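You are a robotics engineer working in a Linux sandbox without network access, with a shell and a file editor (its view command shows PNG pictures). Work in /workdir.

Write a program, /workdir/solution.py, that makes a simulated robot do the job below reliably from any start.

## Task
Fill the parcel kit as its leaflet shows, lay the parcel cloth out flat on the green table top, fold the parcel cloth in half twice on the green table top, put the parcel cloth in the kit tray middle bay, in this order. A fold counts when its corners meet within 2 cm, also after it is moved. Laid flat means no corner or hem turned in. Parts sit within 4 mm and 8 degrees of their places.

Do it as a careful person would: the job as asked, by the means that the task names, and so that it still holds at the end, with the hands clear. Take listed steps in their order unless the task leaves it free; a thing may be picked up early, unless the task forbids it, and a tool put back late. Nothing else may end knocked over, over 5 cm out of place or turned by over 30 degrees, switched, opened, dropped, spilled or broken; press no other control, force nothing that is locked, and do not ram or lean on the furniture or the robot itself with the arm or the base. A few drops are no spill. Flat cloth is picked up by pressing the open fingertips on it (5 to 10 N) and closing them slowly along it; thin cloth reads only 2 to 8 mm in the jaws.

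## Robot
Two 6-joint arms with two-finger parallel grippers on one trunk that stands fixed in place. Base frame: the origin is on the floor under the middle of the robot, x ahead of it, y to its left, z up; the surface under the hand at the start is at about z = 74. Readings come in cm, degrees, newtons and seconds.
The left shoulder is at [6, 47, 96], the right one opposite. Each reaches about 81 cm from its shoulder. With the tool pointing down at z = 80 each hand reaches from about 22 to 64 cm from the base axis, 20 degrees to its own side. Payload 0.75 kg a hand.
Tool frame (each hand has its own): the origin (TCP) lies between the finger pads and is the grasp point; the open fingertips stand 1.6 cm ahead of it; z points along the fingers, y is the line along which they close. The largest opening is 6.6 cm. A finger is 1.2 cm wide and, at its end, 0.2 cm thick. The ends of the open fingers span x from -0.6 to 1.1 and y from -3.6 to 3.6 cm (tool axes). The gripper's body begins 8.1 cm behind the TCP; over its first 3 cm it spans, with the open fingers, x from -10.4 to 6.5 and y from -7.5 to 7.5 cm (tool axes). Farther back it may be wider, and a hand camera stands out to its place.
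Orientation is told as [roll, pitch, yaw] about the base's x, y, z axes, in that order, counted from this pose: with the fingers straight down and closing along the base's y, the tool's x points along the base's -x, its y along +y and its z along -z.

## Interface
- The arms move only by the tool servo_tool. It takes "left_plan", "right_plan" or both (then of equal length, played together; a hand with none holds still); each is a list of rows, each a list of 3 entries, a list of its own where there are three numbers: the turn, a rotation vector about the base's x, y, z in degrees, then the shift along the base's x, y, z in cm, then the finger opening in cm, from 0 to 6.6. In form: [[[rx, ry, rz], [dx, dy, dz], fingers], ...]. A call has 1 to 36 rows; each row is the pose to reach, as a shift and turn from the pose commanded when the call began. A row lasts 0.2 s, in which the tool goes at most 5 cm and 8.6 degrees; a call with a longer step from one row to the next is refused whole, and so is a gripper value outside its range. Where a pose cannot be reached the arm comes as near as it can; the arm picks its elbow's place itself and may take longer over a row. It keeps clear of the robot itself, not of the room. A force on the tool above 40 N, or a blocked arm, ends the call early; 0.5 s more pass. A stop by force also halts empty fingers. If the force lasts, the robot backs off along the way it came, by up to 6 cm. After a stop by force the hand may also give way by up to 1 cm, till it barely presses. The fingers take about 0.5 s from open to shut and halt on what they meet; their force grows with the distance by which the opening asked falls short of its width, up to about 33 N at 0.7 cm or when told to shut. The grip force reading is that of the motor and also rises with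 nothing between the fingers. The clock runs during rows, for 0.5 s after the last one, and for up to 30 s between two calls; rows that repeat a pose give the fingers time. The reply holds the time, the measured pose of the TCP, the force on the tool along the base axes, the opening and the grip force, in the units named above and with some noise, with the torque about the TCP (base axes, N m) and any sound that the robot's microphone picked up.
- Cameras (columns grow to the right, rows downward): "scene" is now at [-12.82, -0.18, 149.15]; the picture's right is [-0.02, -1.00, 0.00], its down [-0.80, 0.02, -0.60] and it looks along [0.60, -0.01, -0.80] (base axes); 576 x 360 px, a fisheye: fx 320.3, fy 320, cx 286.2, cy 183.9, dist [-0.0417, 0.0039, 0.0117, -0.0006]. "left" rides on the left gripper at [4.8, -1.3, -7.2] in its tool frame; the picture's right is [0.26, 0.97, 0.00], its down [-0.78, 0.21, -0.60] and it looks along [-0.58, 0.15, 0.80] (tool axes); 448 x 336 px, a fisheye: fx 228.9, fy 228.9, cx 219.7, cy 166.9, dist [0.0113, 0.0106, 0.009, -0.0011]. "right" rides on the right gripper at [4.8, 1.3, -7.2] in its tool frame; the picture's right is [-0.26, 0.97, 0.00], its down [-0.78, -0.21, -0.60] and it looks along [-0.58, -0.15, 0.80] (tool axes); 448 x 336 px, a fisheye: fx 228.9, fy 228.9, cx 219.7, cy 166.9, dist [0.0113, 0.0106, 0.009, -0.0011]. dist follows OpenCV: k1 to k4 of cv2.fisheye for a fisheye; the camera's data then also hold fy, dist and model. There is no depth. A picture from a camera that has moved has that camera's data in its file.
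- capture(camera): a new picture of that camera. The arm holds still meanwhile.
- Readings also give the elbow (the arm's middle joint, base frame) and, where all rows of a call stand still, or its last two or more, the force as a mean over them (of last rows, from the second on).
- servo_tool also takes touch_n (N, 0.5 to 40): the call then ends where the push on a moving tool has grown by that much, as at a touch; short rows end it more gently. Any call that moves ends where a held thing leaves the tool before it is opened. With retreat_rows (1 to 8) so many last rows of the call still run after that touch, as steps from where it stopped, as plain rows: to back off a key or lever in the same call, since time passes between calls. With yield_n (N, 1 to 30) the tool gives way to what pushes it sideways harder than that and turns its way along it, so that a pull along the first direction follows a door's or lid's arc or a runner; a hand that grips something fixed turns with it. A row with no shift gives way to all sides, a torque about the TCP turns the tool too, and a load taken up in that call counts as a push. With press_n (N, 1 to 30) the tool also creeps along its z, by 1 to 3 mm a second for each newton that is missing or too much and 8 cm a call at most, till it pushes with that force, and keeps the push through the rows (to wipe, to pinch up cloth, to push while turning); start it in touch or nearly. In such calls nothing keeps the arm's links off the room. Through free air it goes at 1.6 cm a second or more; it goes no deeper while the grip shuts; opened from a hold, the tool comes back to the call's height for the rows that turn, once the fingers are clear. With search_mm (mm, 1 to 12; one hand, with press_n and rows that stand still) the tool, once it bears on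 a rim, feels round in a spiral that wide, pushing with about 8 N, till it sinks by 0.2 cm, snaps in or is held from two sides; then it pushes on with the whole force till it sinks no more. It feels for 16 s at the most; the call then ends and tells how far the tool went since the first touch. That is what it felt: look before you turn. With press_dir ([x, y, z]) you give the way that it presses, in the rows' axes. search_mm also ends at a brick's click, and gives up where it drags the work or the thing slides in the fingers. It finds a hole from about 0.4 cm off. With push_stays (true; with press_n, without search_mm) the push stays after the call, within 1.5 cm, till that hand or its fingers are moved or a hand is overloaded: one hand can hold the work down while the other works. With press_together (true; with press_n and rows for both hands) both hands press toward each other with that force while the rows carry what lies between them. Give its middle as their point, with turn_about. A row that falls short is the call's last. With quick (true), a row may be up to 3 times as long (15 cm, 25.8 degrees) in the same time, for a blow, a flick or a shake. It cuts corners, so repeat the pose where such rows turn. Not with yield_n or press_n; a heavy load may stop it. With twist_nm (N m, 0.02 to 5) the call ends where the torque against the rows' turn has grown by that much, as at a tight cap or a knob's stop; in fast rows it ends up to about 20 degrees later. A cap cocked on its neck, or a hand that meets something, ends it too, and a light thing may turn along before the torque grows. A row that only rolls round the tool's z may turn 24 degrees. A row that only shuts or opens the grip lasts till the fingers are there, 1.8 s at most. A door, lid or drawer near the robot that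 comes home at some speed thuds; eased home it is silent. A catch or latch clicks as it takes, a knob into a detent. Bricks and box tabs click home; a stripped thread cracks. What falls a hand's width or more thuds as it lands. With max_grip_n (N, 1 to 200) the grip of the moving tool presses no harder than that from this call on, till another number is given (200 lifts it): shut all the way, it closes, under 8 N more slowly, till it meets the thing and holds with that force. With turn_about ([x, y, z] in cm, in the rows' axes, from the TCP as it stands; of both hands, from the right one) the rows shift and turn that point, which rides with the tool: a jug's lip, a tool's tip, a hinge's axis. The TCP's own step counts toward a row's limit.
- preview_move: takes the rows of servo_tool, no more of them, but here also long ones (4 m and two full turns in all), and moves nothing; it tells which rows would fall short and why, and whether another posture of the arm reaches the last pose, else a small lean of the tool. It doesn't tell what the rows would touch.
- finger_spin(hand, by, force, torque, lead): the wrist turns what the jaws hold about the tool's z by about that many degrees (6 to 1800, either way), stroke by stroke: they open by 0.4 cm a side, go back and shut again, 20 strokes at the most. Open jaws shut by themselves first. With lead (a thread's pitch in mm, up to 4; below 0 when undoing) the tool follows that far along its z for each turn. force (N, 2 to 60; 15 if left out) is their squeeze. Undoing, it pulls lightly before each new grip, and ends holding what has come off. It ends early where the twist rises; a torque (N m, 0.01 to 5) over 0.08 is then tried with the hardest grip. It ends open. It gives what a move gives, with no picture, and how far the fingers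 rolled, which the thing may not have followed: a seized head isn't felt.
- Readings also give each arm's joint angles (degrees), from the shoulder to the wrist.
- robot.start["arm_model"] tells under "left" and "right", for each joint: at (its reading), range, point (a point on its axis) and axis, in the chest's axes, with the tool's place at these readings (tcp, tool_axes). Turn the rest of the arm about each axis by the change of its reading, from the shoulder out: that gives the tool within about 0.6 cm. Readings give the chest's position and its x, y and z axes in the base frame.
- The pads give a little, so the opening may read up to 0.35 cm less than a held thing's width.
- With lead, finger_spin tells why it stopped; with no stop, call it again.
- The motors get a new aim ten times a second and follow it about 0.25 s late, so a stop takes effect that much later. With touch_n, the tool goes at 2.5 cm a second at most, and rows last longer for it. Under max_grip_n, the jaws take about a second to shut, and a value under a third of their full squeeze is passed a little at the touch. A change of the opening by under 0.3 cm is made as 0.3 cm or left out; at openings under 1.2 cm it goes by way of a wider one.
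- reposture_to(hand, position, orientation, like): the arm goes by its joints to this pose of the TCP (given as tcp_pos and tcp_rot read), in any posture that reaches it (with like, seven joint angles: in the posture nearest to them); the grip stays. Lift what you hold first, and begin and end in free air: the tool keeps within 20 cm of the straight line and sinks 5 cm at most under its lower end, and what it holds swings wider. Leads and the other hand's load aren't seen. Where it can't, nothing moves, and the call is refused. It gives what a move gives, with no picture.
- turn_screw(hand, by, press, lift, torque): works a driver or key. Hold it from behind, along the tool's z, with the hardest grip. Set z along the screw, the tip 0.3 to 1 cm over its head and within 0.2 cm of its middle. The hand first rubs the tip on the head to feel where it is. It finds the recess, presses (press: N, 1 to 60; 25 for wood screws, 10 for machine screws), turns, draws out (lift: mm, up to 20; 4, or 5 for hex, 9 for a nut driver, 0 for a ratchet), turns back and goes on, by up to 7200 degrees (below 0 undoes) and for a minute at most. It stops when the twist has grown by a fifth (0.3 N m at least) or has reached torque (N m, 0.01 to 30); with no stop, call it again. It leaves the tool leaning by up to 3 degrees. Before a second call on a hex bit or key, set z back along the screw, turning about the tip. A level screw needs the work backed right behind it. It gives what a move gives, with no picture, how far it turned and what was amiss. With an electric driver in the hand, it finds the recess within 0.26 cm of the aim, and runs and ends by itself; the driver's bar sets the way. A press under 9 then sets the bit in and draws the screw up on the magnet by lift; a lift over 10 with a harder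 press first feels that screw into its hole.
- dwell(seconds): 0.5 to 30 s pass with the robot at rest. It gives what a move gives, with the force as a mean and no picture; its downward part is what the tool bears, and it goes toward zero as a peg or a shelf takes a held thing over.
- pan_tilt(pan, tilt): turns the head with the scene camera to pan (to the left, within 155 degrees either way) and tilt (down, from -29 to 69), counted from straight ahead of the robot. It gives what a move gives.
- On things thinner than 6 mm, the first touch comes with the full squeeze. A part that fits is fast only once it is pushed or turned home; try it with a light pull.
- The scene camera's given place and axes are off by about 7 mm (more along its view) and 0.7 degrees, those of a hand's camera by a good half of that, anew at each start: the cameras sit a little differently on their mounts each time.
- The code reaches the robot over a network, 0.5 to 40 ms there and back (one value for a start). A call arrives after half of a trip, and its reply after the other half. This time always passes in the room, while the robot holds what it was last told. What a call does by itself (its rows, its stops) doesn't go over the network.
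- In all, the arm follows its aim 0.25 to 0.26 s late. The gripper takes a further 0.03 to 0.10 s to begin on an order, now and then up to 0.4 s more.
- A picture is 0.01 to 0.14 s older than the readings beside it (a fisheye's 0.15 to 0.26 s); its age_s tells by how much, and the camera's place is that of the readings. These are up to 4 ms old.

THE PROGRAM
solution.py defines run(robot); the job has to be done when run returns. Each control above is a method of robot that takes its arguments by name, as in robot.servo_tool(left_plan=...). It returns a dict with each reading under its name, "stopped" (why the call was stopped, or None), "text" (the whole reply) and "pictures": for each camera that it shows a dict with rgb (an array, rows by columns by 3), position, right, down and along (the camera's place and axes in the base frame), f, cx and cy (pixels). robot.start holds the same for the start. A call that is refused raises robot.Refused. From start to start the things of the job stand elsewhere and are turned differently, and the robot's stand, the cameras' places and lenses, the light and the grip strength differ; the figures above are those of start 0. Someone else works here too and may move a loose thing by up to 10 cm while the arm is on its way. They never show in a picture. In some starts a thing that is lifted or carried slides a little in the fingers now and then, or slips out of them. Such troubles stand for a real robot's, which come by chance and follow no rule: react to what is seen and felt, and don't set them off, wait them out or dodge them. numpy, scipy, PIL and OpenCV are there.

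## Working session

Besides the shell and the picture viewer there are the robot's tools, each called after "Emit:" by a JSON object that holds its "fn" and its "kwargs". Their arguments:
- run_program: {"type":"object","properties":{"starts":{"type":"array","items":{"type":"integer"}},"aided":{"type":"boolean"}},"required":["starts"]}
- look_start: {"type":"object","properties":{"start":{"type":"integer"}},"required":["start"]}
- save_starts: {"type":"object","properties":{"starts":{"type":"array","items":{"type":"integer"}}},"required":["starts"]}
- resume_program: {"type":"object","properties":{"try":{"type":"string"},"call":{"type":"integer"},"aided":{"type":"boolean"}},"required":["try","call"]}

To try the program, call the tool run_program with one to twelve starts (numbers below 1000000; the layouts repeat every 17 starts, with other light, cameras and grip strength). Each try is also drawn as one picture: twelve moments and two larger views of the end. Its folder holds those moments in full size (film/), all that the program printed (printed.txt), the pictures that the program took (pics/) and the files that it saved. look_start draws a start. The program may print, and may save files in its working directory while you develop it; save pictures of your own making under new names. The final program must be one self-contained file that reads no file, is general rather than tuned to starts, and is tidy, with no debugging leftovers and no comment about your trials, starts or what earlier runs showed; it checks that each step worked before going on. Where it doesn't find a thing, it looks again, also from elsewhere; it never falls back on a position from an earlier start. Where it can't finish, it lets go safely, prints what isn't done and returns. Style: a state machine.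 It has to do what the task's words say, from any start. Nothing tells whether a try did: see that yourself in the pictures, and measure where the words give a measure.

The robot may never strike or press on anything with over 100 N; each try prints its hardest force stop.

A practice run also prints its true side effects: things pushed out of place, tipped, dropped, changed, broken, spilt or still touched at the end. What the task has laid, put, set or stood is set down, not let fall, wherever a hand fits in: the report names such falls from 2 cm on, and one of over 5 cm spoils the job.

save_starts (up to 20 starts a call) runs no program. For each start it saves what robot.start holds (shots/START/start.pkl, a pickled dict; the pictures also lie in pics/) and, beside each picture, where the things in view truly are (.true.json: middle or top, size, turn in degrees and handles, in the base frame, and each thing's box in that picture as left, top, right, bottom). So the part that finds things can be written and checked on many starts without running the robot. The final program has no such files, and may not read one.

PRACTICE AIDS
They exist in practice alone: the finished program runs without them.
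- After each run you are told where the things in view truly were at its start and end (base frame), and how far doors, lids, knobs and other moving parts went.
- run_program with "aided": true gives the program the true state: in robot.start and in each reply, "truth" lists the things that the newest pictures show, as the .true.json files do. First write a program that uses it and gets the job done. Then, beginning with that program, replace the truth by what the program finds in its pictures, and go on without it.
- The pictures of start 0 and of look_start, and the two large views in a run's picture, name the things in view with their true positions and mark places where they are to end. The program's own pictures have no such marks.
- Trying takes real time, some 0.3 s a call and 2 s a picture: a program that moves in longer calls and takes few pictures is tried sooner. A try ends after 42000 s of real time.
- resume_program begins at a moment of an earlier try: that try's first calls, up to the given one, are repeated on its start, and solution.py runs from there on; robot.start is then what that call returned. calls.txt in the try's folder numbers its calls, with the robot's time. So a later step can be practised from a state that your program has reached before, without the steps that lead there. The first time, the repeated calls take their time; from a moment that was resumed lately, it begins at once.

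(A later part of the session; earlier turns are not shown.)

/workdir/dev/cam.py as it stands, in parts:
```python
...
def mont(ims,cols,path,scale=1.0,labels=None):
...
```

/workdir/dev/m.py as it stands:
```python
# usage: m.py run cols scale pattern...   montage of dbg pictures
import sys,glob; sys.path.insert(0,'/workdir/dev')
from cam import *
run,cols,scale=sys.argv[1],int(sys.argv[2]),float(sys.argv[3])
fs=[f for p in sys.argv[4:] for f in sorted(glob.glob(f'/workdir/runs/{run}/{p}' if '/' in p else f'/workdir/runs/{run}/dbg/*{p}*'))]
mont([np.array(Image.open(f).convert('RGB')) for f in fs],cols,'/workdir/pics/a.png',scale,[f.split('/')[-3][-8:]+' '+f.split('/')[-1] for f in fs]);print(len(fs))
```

View /workdir/pics/a.png

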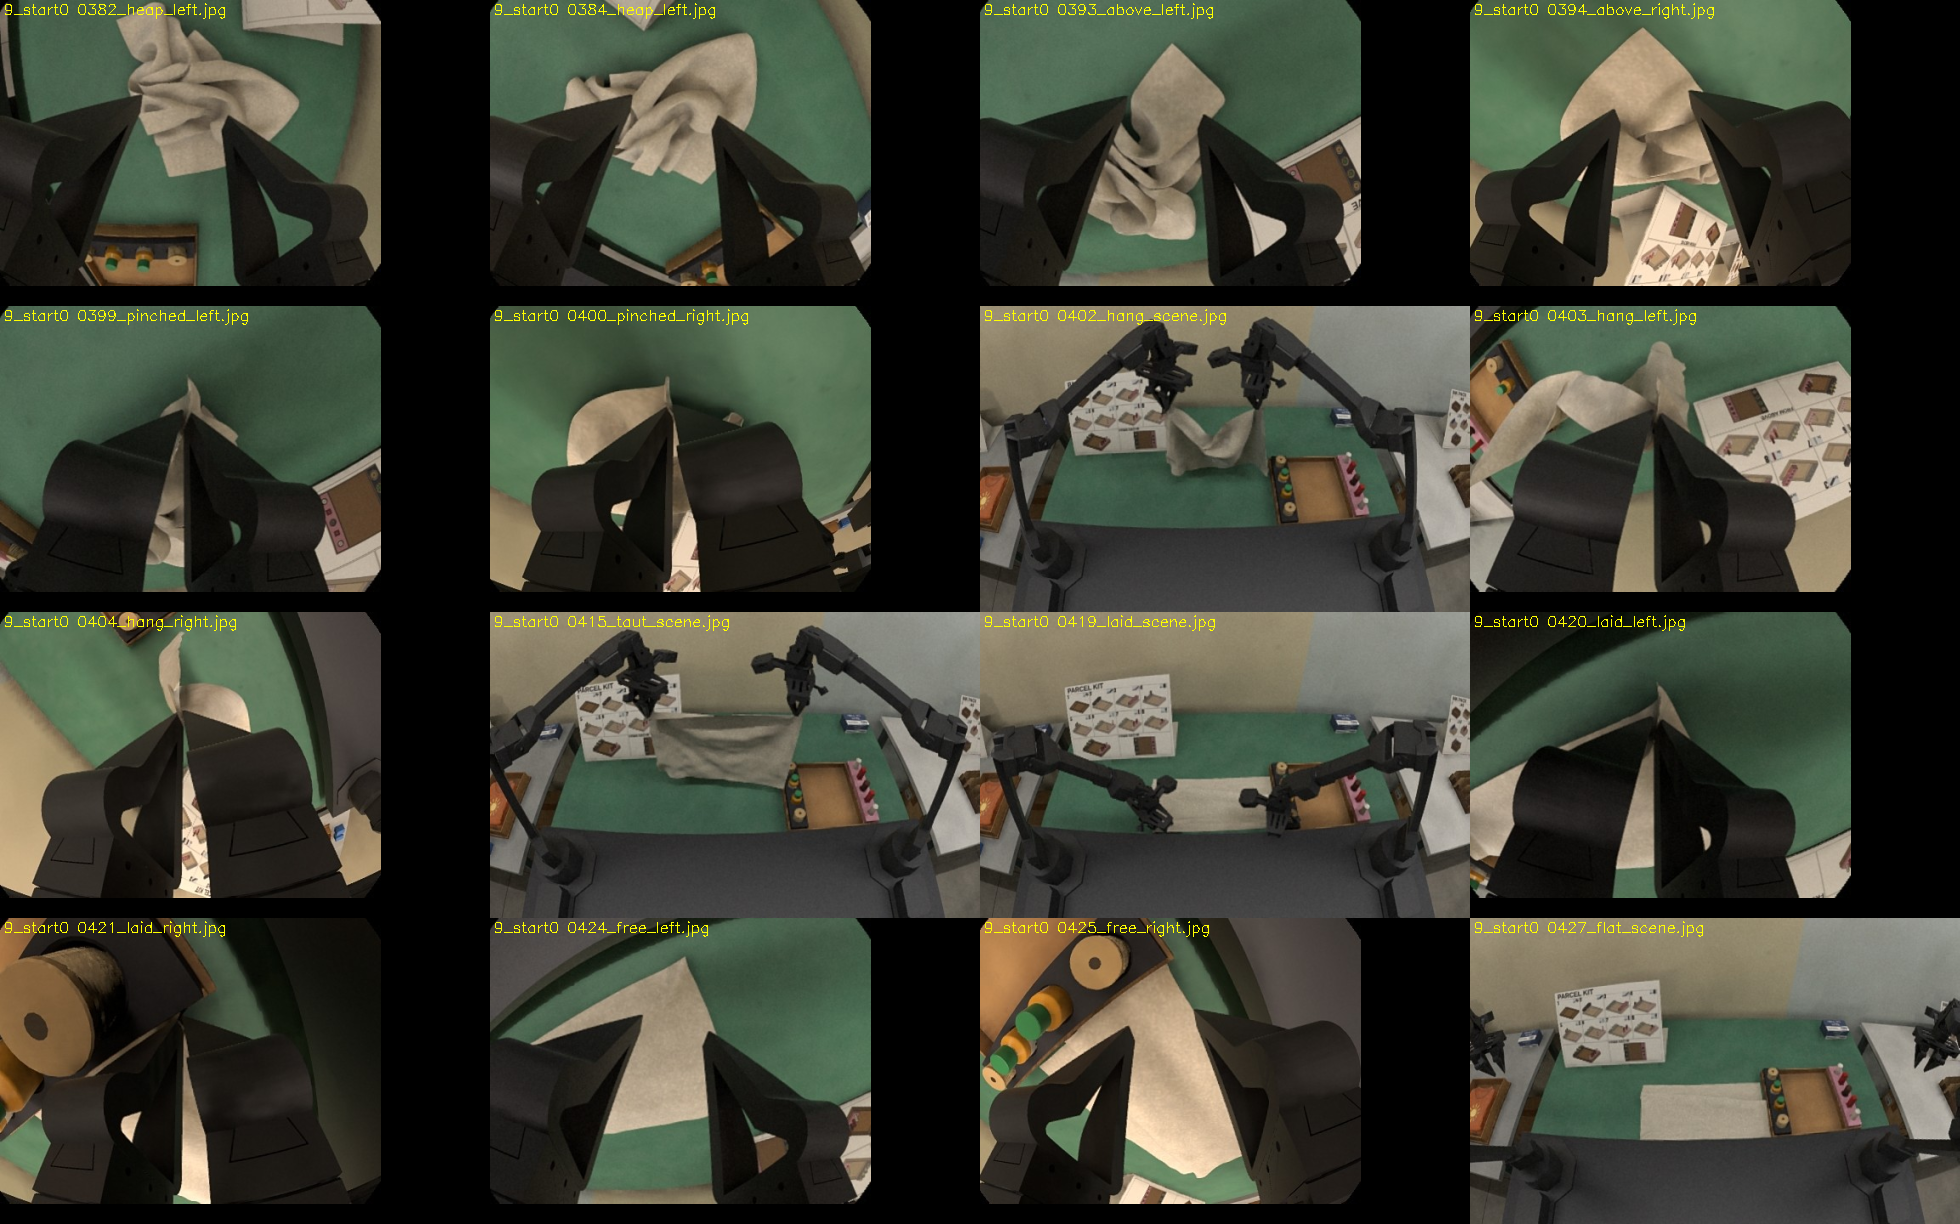

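```bash
cd /workdir
F='learn\|STATE\|settle\|slab\|inspect\|survey\|calibration\|marks\|track\|mine-true.*tilt 0$'
for s in 3 13; do echo == $s; grep -v "$F" runs/009_start$s/log.txt | sed -n '/pass/,$p' | cut -c1-170 | head -n 9; grep "held\|host" runs/009_start$s/log.txt | tail -n 2| cut -c1-170; done; grep -n "fell\|short" runs/009_start2/calls.txt | head -n 5; tail -n 3 runs/009_start2/calls.txt | cut -c1-300; python3 dev/m.py "009_start*3" 4 0.5 host shows
```

```text
== 3
[35 66] plan black foam block P(38.71 29.77 78.00|x 7.1|z 0.000 0.000 1.000) 6.56 left (P(38.71 29.77 78.00|x -172.9|z -0.419 -0.052 -0.906) pass on)
[37 77] spot black foam block P(38.62 29.86 78.00|x 7.1|z 0.000 0.000 1.000) [-0.09  0.09  0.  ] mine-true [ 0.12 -0.14  0.  ] true [38.5, 30.0, 76.0] yaw -82.0 tilt 0 gr
[39 81] grip black foam block 4.58 5.20 [-0.7  0.7  2.3]
[43 87]    held False mine-true [-0.04 -0.17 -0.24] true [29.2, 5.3, 91.2] yaw -67.0 tilt 1
[46 97] pass 56 0.52 P(29.18 5.13 92.96|x 23.0|z 0.009 -0.000 1.000) P(29.21 5.11 92.99|x 22.6|z 0.001 -0.000 1.000)
[48 102] grip black foam block 3.67 5.20 [-1.1 -2.   2.1]
[60 128] lower [-0.01 -0.03  0.06] [-2.2 -1.   2.5] 3.77
[61 129] lower [0.16 0.   0.56] [-5.1 -1.   9.9] 3.84
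[63 131]    held True mine-true [-0.53 -0.07  0.07] true [34.2, -35.6, 82.0] yaw 90.0 tilt 6
[68 137] host 90 0.87 [ 0.11  0.01 -0.03] [-0.15 -0.13  0.03] mine-true [-0.45 -0.31  0.  ] true [34.2, -47.9, 75.5] yaw -90.0 tilt 0
[78 150] STOPPED stopped in row 2 (right hand): the held thing left the tool; the commanded pose is now the measured one time: 150.4
== 13
[53 124] plan black foam block P(35.23 34.10 78.00|x 20.5|z 0.000 0.000 1.000) 6.85 left (P(35.23 34.10 77.95|x -159.5|z -0.537 -0.201 -0.819) pass on)
[57 138] spot black foam block P(35.22 34.01 78.00|x 20.5|z 0.000 0.000 1.000) [-0.01 -0.09  0.  ] mine-true [-0.18  0.31  0.  ] true [35.4, 33.7, 76.0] yaw -70.0 tilt 0 
[59 142] grip black foam block 4.72 5.20 [0.1 0.8 3.3]
[66 157] pass 59 0.51 P(28.87 5.07 93.26|x 22.8|z 0.006 0.001 1.000) P(28.72 5.06 92.96|x 22.8|z -0.005 0.000 1.000)
[68 162] grip black foam block 3.75 5.20 [-0.2  1.1  2.6]
[78 186] lower [-0.05  0.01  0.02] [-7.9 -2.   6.5] 3.77
[79 187] lower [0.1  0.04 0.27] [-0.7 -0.9  9.2] 3.83
[82 192] STOPPED stopped in row 2 (right hand): the held thing left the tool; the commanded pose is now the measured one time: 192.0
left_tcp_pos: [24.46, 57.55, 105.94]
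[74 181] host 56 0.84 [-0.    0.08 -0.  ] [-0.11 -0.14 -0.36] mine-true [0.7  0.37 0.  ] true [34.0, -48.0, 75.5] yaw -90.0 tilt 0
[82 192] STOPPED stopped in row 2 (right hand): the held thing left the tool; the commanded pose is now the measured one time: 192.0
411 753.8 s servo_tool
412 757.3 s servo_tool
413 757.3 s capture
22
```

```bash
cd /workdir && python3 - <<'E'
import sys,glob; sys.path.insert(0,'dev')
from cam import *
fs=[]
for s,pats in ((3,['host','shows']),(13,['host','shows'])):
    for p in pats: fs+=sorted(glob.glob(f'runs/009_start{s}/dbg/*{p}*'))
fs+=sorted(glob.glob('runs/009_start0/dbg/*host*'))[:2]
print(fs)
mont([np.array(Image.open(f).convert('RGB')) for f in fs],4,'pics/a.png',.5,[f.split('/')[1][-7:]+f.split('/')[-1] for f in fs])
E
grep "inspect\|held\|host\|lower\|shows" runs/009_start3/log.txt | sed -n '7,20p' | cut -c1-200; grep "inspect\|held\|host\|lower\|shows" runs/009_start13/log.txt | sed -n '5,16p' | cut -c1-200
```

```text
['runs/009_start3/dbg/0054_host.jpg', 'runs/009_start3/dbg/0063_host.jpg', 'runs/009_start3/dbg/0068_host.jpg', 'runs/009_start3/dbg/0081_shows.jpg', 'runs/009_start3/dbg/0084_shows.jpg', 'runs/009_start3/dbg/0086_shows.jpg', 'runs/009_start3/dbg/0090_shows.jpg', 'runs/009_start3/dbg/0092_shows.jpg', 'runs/009_start3/dbg/0096_shows.jpg', 'runs/009_start3/dbg/0098_shows.jpg', 'runs/009_start3/dbg/0102_shows.jpg', 'runs/009_start3/dbg/0104_shows.jpg', 'runs/009_start13/dbg/0074_host.jpg', 'runs/009_start13/dbg/0085_shows.jpg', 'runs/009_start13/dbg/0088_shows.jpg', 'runs/009_start13/dbg/0090_shows.jpg', 'runs/009_start13/dbg/0094_shows.jpg', 'runs/009_start13/dbg/0096_shows.jpg', 'runs/009_start13/dbg/0100_shows.jpg', 'runs/009_start13/dbg/0102_shows.jpg', 'runs/009_start13/dbg/0106_shows.jpg', 'runs/009_start13/dbg/0108_shows.jpg',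 'runs/009_start0/dbg/0056_host.jpg', 'runs/009_start0/dbg/0089_host.jpg']
[54 121] host 103 0.90 [-0.04 -0.14 -0.05] [-0.18 -0.18 -0.21] mine-true [-0.32 -0.11  0.  ] true [34.0, -48.0, 75.5] yaw -90.0 tilt 0
[60 128] lower [-0.01 -0.03  0.06] [-2.2 -1.   2.5] 3.77
[61 129] lower [0.16 0.   0.56] [-5.1 -1.   9.9] 3.84
[63 131] inspect black foam block ((27 0.28 [ 0.35  0.01 -0.04] [ 0.09  0.24 -0.03]) (46 0.49 [ 0.45  0.07 -0.02] [-0.02 -3.72  0.92]))
[63 131]    held True mine-true [-0.53 -0.07  0.07] true [34.2, -35.6, 82.0] yaw 90.0 tilt 6
[63 131] host 90 0.84 [0.11 0.03 0.03] [-0.26 -0.19 -0.54] mine-true [-0.47 -0.35  0.  ] true [34.1, -47.9, 75.5] yaw -90.0 tilt 0
[65 134] lower [0.08 0.07 0.07] [-6.  -0.5  3.3] 3.84
[66 136] lower [0.09 0.07 0.37] [3.7 3.  7.9] 3.84
[68 137] inspect black foam block ((37 0.40 [-0.08  0.01  0.1 ] [-0.01 -0.65  0.04]) (46 0.50 [-0.16  0.01  0.36] [ 0.78 -4.73  0.4 ]))
[68 137]    held False mine-true [-0.51  0.01  0.2 ] true [34.6, -35.7, 81.6] yaw 90.0 tilt 6
[68 137] host 90 0.87 [ 0.11  0.01 -0.03] [-0.15 -0.13  0.03] mine-true [-0.45 -0.31  0.  ] true [34.2, -47.9, 75.5] yaw -90.0 tilt 0
[74 144] lower [-0.06 -0.   -0.01] [-7.4 -1.8  2. ] 3.84
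[75 146] lower [0.04 0.02 0.33] [-4.3 -2.1  9.1] 3.84
[78 150] STOPPED stopped in row 2 (right hand): the held thing left the tool; the commanded pose is now the measured one time: 150.4
[74 181] inspect black foam block ((40 0.45 [ 0.   -0.07 -0.1 ] [ 0.14  0.38 -0.05]) (41 0.46 [ 0.08 -0.01 -0.29] [-0.1   2.39  0.39]))
[74 181]    held False mine-true [ 0.48  0.4  -0.09] true [34.1, -35.5, 82.3] yaw 90.0 tilt 0
[74 181] host 56 0.84 [-0.    0.08 -0.  ] [-0.11 -0.14 -0.36] mine-true [0.7  0.37 0.  ] true [34.0, -48.0, 75.5] yaw -90.0 tilt 0
[78 186] lower [-0.05  0.01  0.02] [-7.9 -2.   6.5] 3.77
[79 187] lower [0.1  0.04 0.27] [-0.7 -0.9  9.2] 3.83
[82 192] STOPPED stopped in row 2 (right hand): the held thing left the tool; the commanded pose is now the measured one time: 192.0
[83 194] lower [-0.    0.02 -0.2 ] [1.8 0.3 3. ] 3.88
[85 196] shows 4 0.03 [-0.06 -0.02  0.  ]
[88 200] shows 1 0.01 [ 0. -0. -0.]
[90 202] shows 3 0.01 [ 0.01 -0.58  0.04]
[94 210] shows 2 0.01 [ 0.   -0.08 -0.  ]
[96 213] shows 4 0.02 [-0.   -0.24  0.02]
```

```bash
cd /workdir && python3 - <<'E'
import sys,glob; sys.path.insert(0,'dev')
from cam import *
fs=['runs/009_start3/dbg/0054_host.jpg','runs/009_start3/dbg/0063_host.jpg','runs/009_start3/dbg/0081_shows.jpg','runs/009_start13/dbg/0074_host.jpg','runs/009_start13/dbg/0085_shows.jpg','runs/009_start0/dbg/0089_host.jpg']
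mont([np.array(Image.open(f).convert('RGB')) for f in fs],3,'pics/a.png',.6,[f.split('/')[1][-7:]+f.split('/')[-1] for f in fs])
E
for s in 0 1 2 5 6 8 15; do echo -n "$s: "; grep -B1 -A4 "lower" runs/009_start$s/log.txt | grep "lower\|STOPPED\|shows" | head -n 9 | cut -c1-70 | sed 's/lower//; s/\] \[/ /' | tr '\n' '|'; echo; done
```

```text
0: [62 135]  [-0.09 -0.08 -0.14 -4.4 -2.7  2.2] 3.63|[63 136]  [-0.1  -0.09 -0.05 -6.3 -3.9  2. ] 3.63|[67 142]  [-0.05  0.02  0.14  0.7 -0.2  5.5] 4.03|[69 144] shows 83 0.55 [ 0.08 -0.08  0.07]|[125 258]  [0.05 0.04 0.05 1.3 0.1 2.3] 3.96|[126 260]  [-0.11  0.05 -0.07 -1.   0.3  3.2] 3.96|[130 265]  [0.02 0.04 0.02 -0.1  0.5  3.5] 3.96|[132 267] shows 114 0.71 [-0.15 -0.04  0.05]|[157 317]  [0.12 0.15 0.15  1.  -0.3  2.7] 3.30|
1: [57 120]  [-0.03 -0.    0.07 -6.1 -2.1  1.8] 3.60|[58 122]  [ 0.05 -0.02  0.03 -4.7 -1.5  2.5] 3.60|[62 127]  [ 0.11 -0.01  0.2   0.9 -0.7  4.7] 4.00|[64 129] shows 100 0.55 [ 0.11  0.06 -0.09]|[88 187]  [ 0.03  0.01 -0.04 -6.1  1.9  1.5] 3.58|[89 188]  [-0.07 -0.    0.05 -3.5  0.7  2.2] 3.58|[93 194]  [-0.07  0.01 -0.   -8.6  1.   3.5] 3.99|[95 195] shows 114 0.74 [ 0.03 -0.04  0.09]|[108 218]  [ 0.    0.01 -0.07 1.2 0.5 2.7] 3.25|
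2: [58 130]  [0.08 0.09 0.15 -1.2  0.1  3.5] 3.70|[59 132]  [0.13 0.08 0.77  0.8 -0.2 12.1] 3.73|[64 138]  [-0.06 -0.03  0.02 -8.3 -3.7  2.2] 3.70|[65 139]  [-0.01 -0.02  0.61 -9.9 -3.7 10.1] 3.73|[69 144]  [0.02 0.06 0.05 -8.8 -3.1  2. ] 3.70|[70 145]  [0.05 0.05 0.61 -11.5  -5.6  10.3] 3.73|[75 151]  [-0.   -0.    0.06 -5.1 -2.4  3.2] 3.70|[76 153]  [0.02 0.01 0.58 -10.4  -4.4   8.7] 3.73|[100 195]  [-0.02 -0.05  0.02  0.7 -0.7  2.2] 4.35|
5: [59 130]  [-0.13 -0.07 -0.22 -4.8 -0.6  1.5] 3.49|[60 131]  [ 0.02 -0.01 -0.21 -2.1  0.4  2.1] 3.49|[64 136]  [-0.11 -0.03 -0.08 -1.3  0.2  3. ] 3.99|[66 138] shows 111 0.71 [ 0.11 -0.03 -0.12]|[92 201]  [-0.05  0.05  0.09  1.5 -0.6  2.3] 3.58|[93 202]  [0.01 0.03 0.06 -7.7  2.3  2.6] 3.58|[97 207]  [-0.18  0.04  0.04 -6.9  1.4  2. ] 3.98|[99 209] shows 114 0.72 [ 0.08  0.09 -0.05]|[112 231]  [-0.2  -0.09 -0.26  0.6 -0.4  2.7] 3.10|
6: [64 135]  [ 0.01 -0.04  0.08 0.4 0.7 2.5] 3.61|[65 137]  [0.12 0.02 0.69 -8.4 -3.7 12.3] 3.63|[73 145]  [-0.12 -0.08 -0.18 -9.2 -3.3  1.4] 3.61|[74 147]  [-0.07 -0.08  0.57 -10.1  -3.9  10.5] 3.61|[79 152]  [-0.17 -0.05 -0.13 -8.  -2.5  1. ] 3.61|[80 154]  [ 0.06 -0.07  0.51 -6.8 -2.5  9.4] 3.61|[84 159]  [-0.13 -0.04 -0.18 -7.9 -2.7  2.1] 3.60|[85 160]  [-0.01 -0.01  0.5  -9.2 -3.2 11. ] 3.61|
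8: [59 127]  [-0.07  0.03 -0.02 -1.2  0.1  2.2] 3.75|[60 129]  [-0.1   0.03  0.1  -7.2 -2.7  2.3] 3.77|[64 134]  [0.09 0.02 0.22 0.6 0.6 4.5] 3.98|[66 136] shows 39 0.26 [-0.08 -0.06  0.61]|
15: [85 211]  [-0.24 -0.05 -0.14 -3.2 -1.4  2.3] 3.63|[86 213]  [-0.19 -0.04 -0.06 -6.1 -1.5  2.2] 3.63|[90 218]  [-0.29 -0.08  0.02 -2.1 -0.7  3.9] 4.02|[92 220] shows 101 0.50 [-0.24 -0.02 -0.05]|[114 272]  [-0.01 -0.05 -0.02 -0.1  0.4  2.3] 3.63|[115 274]  [-0.07 -0.03  0.04 -4.8  1.7  1.9] 3.63|[119 279]  [ 0.11 -0.02  0.12  0.6 -0.7  4.1] 4.02|[121 281] shows 98 0.79 [ 0.03 -0.14  0.12]|[135 304]  [ 0.12 -0.07  0.11  0.  -1.1  1.5] 3.28|
```

View /workdir/pics/a.png

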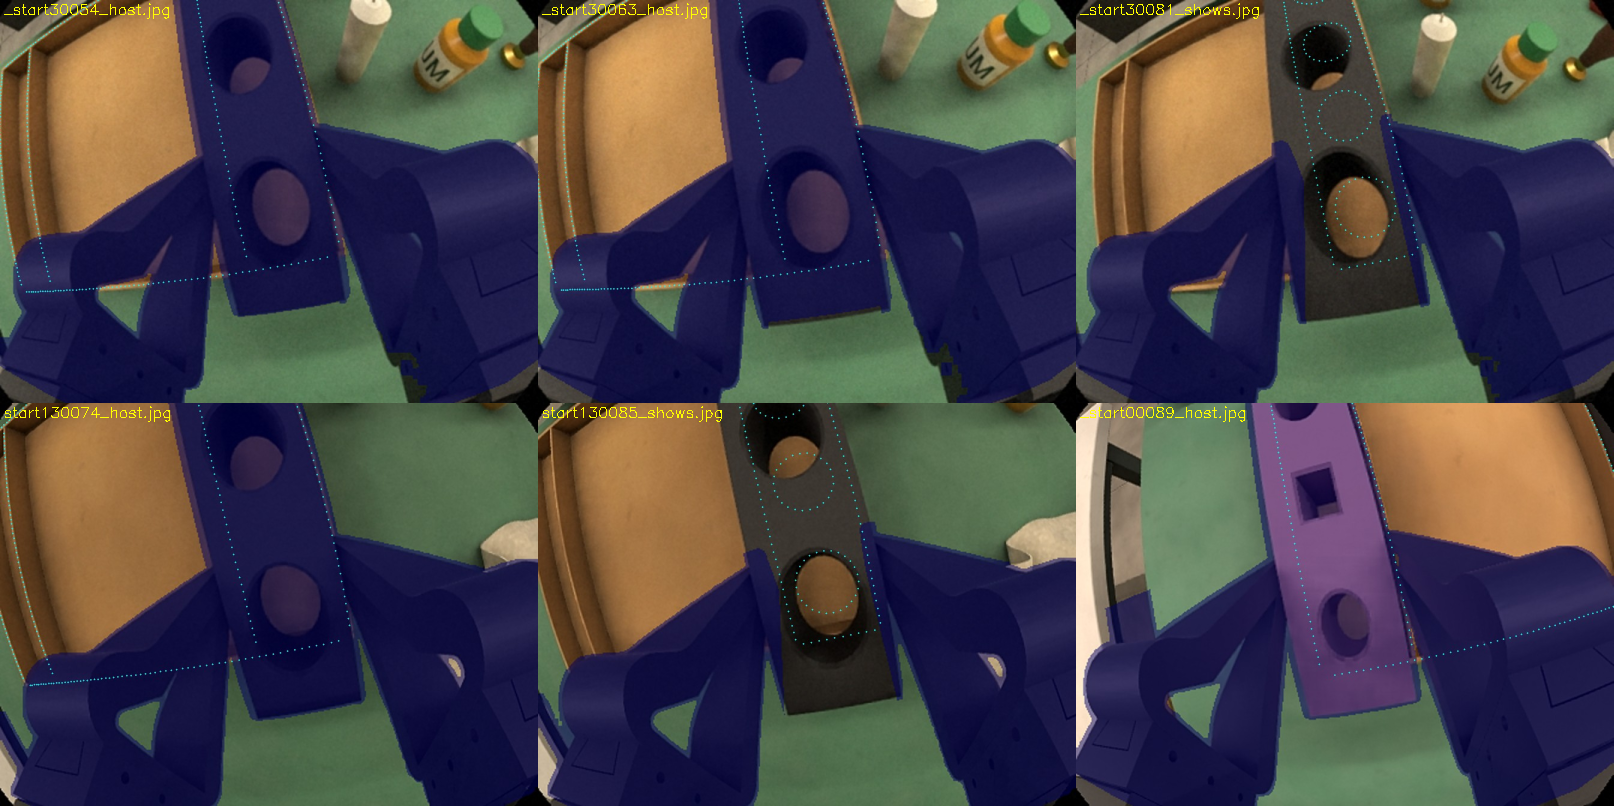

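```bash
cd /workdir
F='learn\|STATE\|settle\|inspect\|survey\|calibration\|marks'
echo == 0; grep -v "$F" runs/009_start0/log.txt | grep "host\|RETRY\|slab kit" | sed -n '/^\[8[0-9]/,/^\[12[0-9]/p' | cut -c1-130|head -n 8; grep -B4 "RETRY the fingers" runs/009_start0/log.txt | cut -c1-200
echo == 4; cut -c1-150 runs/009_start4/log.txt | tail -n 4
echo == 13; grep "RETRY\|STOP\|calibr" runs/009_start13/log.txt | cut -c1-150 | head -n 5
echo == 5; grep -v "$F" runs/009_start5/log.txt | sed -n '/plan wax/,/STATE finish/p' | grep -v "slab\|track" | cut -c1-160 | sed -n '1,42p'
```

```text
== 0
[89 196] host 0 0.00 [0. 0. 0.] [0. 0. 0.] mine-true [0.02 0.05 0.  ] true [34.0, -33.0, 75.5] yaw -90.0 tilt 0
[89 196] slab kit tray 0 0.00 P(34.02 -32.95 77.00|x 0.5|z 0.000 0.000 1.000)
[89 196] RETRY the kit tray is not where it was
[92 201] slab kit tray 167 0.47 P(33.94 -32.73 77.18|x 0.2|z 0.013 0.007 1.000)
[106 227] host 3 0.23 [-0.06 -0.   -0.01] [ 0.02  0.03 -0.1 ] mine-true [0.02 0.05 0.  ] true [34.0, -33.0, 75.5] yaw -90.0 tilt 0
[106 227] slab kit tray 3 0.23 P(33.93 -32.95 77.00|x 0.5|z 0.000 -0.000 1.000)
[106 227] RETRY the kit tray is not where it was
[109 231] slab kit tray 175 0.49 P(33.97 -32.76 77.12|x 0.3|z 0.011 0.010 1.000)
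[164 329] spot thread reel P(42.48 43.19 74.00|x 0.0|z 0.000 -0.000 1.000) [-1.2  -0.1  -0.02] mine-true [-1.82  0.29 -0.  ] true [44.3, 42.9, 77.1] yaw 8.0 tilt 0 grasp P(43.79 43.26 79.86|x 165.0|z 
[165 329] track thread reel 0.73 ((0.74 (42.50 43.60) 1.00))
[165 329] spot thread reel P(42.51 43.72 74.00|x -0.0|z -0.000 -0.000 1.000) [ 0.03  0.53 -0.  ] mine-true [-1.79  0.82 -0.  ] true [44.3, 42.9, 77.1] yaw 8.0 tilt 0 grasp P(42.59 43.16 79.84|x 165.0|
[167 335] grip thread reel 0.00 3.36 [-3.7  0.8  2.4]
[169 338] RETRY the fingers shut to 0.0 cm, not on the thread reel
== 4
[0 0] STATE wake CHECKPOINT 0 28.85 -31.18 0.00
[3 9] STATE calibrate CHECKPOINT 3 23.99 -57.97 9.00
[4 9] slab kit tray 127 0.36 P(39.36 -53.19 79.01|x 0.8|z 0.005 0.019 1.000)
[4 9] slab black foam block 188 0.78 P(33.64 28.73 78.51|x 61.8|z -0.005 0.010 1.000)
== 13
[3 9] STATE calibrate CHECKPOINT 3 23.70 -57.85 8.90
[35 67] calibration [[-0.02  0.26 -0.16 -1.7   0.85 -3.01  0.3   0.1   0.14 -0.22 -0.14 -0.57]
[82 192] STOPPED stopped in row 2 (right hand): the held thing left the tool; the commanded pose is now the measured one time: 192.0
[85 196] RETRY the black foam block is not seen in its place
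[92 206] RETRY no black foam block is in sight
== 5
[212 392] plan wax stick P(31.94 -22.71 74.80|x -96.6|z 0.206 0.979 -0.000) 1.14 right (P(33.46 -15.50 75.90|x -101.9|z -0.118 -0.561 -0.819) set down)
[215 402] spot wax stick P(32.03 -22.65 74.80|x -23.3|z 0.207 0.978 -0.000) [0.09 0.06 0.  ] mine-true [ 0.27 -0.24 -0.  ] true [32.7, -18.0, 74.8] yaw -103.0 t
[217 407] grip wax stick 0.00 1.60 [0.5 2.6 0. ]
[219 410] RETRY the fingers shut to 0.0 cm, not on the wax stick
[222 418] plan wax stick P(27.21 -24.65 74.80|x 8.4|z 0.232 0.973 0.000) 1.06 right (P(28.92 -17.48 75.90|x -103.4|z -0.133 -0.558 -0.819) set down)
[224 424] spot wax stick P(27.23 -24.52 74.80|x -7.7|z 0.227 0.974 0.000) [0.02 0.12 0.  ] mine-true [ 0.35 -0.04 -0.  ] true [27.9, -20.1, 74.8] yaw 168.0 tilt
[226 429] grip wax stick 1.53 1.60 [0.5 2.1 3.6]
[228 431]    held False mine-true [ 0.43 -0.01 -0.02] true [28.0, -20.2, 79.6] yaw -29.0 tilt 90
[230 438]    held False mine-true [ 0.34 -0.1   0.01] true [29.5, -18.0, 81.6] yaw 165.0 tilt 179
[232 441] set down P(30.00 -18.00 74.00|x 165.0|z 0.000 0.000 1.000) [-0.02  0.01 -0.03] [-3.  -2.5  4.3] P(31.08 -18.26 81.51|x -15.0|z -0.788 0.216 -0.577)
[234 443] plan wax stick P(30.00 -18.00 74.00|x 165.0|z 0.000 0.000 1.000) 0.40 right (P(29.81 -17.95 81.80|x -15.0|z 0.000 0.000 -1.000) seat)
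[236 448] spot wax stick P(29.77 -17.67 74.00|x 169.8|z -0.000 -0.000 1.000) [-0.23  0.33 -0.  ] mine-true [ 0.07  0.23 -0.  ] true [29.7, -17.9, 78.5] yaw 164.
[238 452] grip wax stick 1.53 1.60 [-0.1  0.1  2.6]
[240 454]    held True mine-true [ 0.3   0.08 -0.02] true [29.5, -18.1, 83.2] yaw 169.0 tilt 180
[242 460]    held False mine-true [ 0.65 -0.14 -0.29] true [38.5, -60.4, 86.2] yaw 90.0 tilt 178
[242 460] host 121 0.77 [-0.1  -0.18 -0.04] [ 0.21  0.5  -0.  ] mine-true [ 0.59 -0.23  0.  ] true [34.0, -60.4, 76.4] yaw 90.0 tilt 0
[246 465] lower [ 0.03  0.08 -0.06] [ 0.6 -0.9  2.4] 1.53
[247 467] lower [-0.01  0.06 -0.11] [-0.3 -0.3  1.3] 1.53
[250 470] shows wax stick 0.75
[250 470] seated wax stick mine-true [ 0.64 -0.15  0.  ] true [38.5, -60.6, 78.9] yaw 90.0 tilt 180
[250 470] plan wax stick P(20.95 -6.96 74.81|x 128.5|z -0.158 0.988 0.000) 6.39 right (P(21.39 -5.09 76.44|x 90.6|z -0.431 0.278 -0.858) set down)
[253 479] spot wax stick P(20.44 -6.83 74.80|x 157.9|z -0.175 0.985 0.000) [-0.51  0.12 -0.01] mine-true [-0.55 -0.1   0.  ] true [20.2, -2.3, 74.8] yaw -81.0 t
[255 483] grip wax stick 1.83 1.60 [-0.4 -2.6  2.3]
[257 485]    held True mine-true [ 0.    0.03 -0.04] true [19.6, -2.4, 79.5] yaw -172.0 tilt 90
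[257 485] route: tight -0.46 [0.01 3.  ] P(20.90 -4.93 81.27|x 91.8|z -0.440 0.266 -0.858) P(31.16 0.28 84.45|x -45.0|z -0.624 0.645 -0.440)
[260 496]    held True mine-true [-0.09  0.59 -0.73] true [29.6, 1.3, 81.4] yaw 142.0 tilt 8
[262 499] set down P(30.00 1.50 74.00|x 135.0|z 0.000 0.000 1.000) [-0.02  0.07 -0.13] [-6.8 -5.2  3.7] P(31.44 -0.07 82.21|x -45.0|z -0.632 0.648 -0.425)
[264 502] plan wax stick P(30.00 1.50 74.00|x 135.0|z 0.000 0.000 1.000) 0.58 right (P(29.86 1.64 81.80|x -45.0|z 0.000 0.000 -1.000) seat)
[266 507] spot wax stick P(30.60 0.60 74.00|x 134.6|z -0.000 -0.000 1.000) [ 0.6 -0.9 -0. ] mine-true [ 0.2  0.1 -0. ] true [30.4, 0.5, 78.5] yaw 141.0 tilt 0 g
[267 507] spot wax stick P(30.56 0.91 74.00|x 135.6|z -0.000 -0.000 1.000) [-0.04  0.31  0.  ] mine-true [0.16 0.41 0.  ] true [30.4, 0.5, 78.5] yaw 141.0 tilt 
[269 512] grip wax stick 1.53 1.60 [-3.9 -5.9  1.2]
[271 514]    held True mine-true [ 0.11  0.46 -2.17] true [30.4, 0.3, 83.2] yaw 136.0 tilt 0
[273 521]    held False mine-true [ 1.04 -0.61 -2.4 ] true [28.8, -60.2, 88.0] yaw 1.0 tilt 2
[273 521] host 60 0.68 [-0.18 -0.04  0.1 ] [-0.05  0.29 -0.12] mine-true [ 0.59 -0.21  0.  ] true [33.9, -60.6, 76.4] yaw 90.0 tilt 0
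[279 528] lower [-0.21  0.04  0.03] [-0.8 -0.1  1.4] 1.53
[280 530] lower [ 0.14 -0.04  0.21] [ 1.1 -0.8  7.3] 1.53
[283 533] shows wax stick 0.77
[283 533] seated wax stick mine-true [-3.04 -0.29 -0.3 ] true [32.7, -60.6, 79.2] yaw -76.0 tilt 90
[283 533] plan parcel seal P(38.74 -29.46 74.02|x -0.0|z -0.000 0.000 1.000) 0.08 right (P(38.84 -29.29 80.92|x -120.0|z 0.000 0.000 -1.000) seat)
[285 536] spot parcel seal P(39.03 -29.36 74.00|x -0.0|z -0.000 0.000 1.000) [ 0.28  0.1  -0.02] mine-true [0.63 0.04 0.  ] true [38.4, -29.4, 78.2] yaw 10.0 ti
[287 540] grip parcel seal 2.29 2.34 [-0.9 -0.6  2.8]
[289 542]    held False mine-true [ 0.6   0.02 -0.04] true [38.4, -29.4, 83.1] yaw 9.0 tilt 0
```

```bash
cd /workdir && wc -l src/*.py dev/*.py && ls runs | tail -30
```

```text
   305 src/a_base.py
   537 src/b_vision.py
    58 src/c_calib.py
   272 src/d_rig.py
   233 src/e_find.py
   472 src/f_kit.py
   111 src/z_job.py
     8 dev/build.py
    27 dev/cal1.py
    32 dev/cal2.py
     6 dev/cal2g.py
    34 dev/cal3.py
    32 dev/cal4.py
    27 dev/cam.py
    30 dev/carve.py
    31 dev/col.py
    31 dev/d1.py
    71 dev/dbg.py
   101 dev/e1.py
    38 dev/fake.py
    90 dev/fit0.py
    24 dev/kin.py
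  1988 dev/lib.py
     6 dev/m.py
    20 dev/t1.py
     6 dev/t10.py
    47 dev/t11.py
    10 dev/t2.py
    40 dev/t3.py
    19 dev/t4.py
    21 dev/t5.py
    15 dev/t6.py
    13 dev/t7.py
    32 dev/t8.py
    19 dev/t9.py
  4806 total
002_start0
003_start0
003_start10
003_start7
004_start0
005_start0
006_start0
007_start0
008_start0
008_start1
008_start2
009_start0
009_start1
009_start13
009_start15
009_start2
009_start3
009_start4
009_start5
009_start6
009_start8
```

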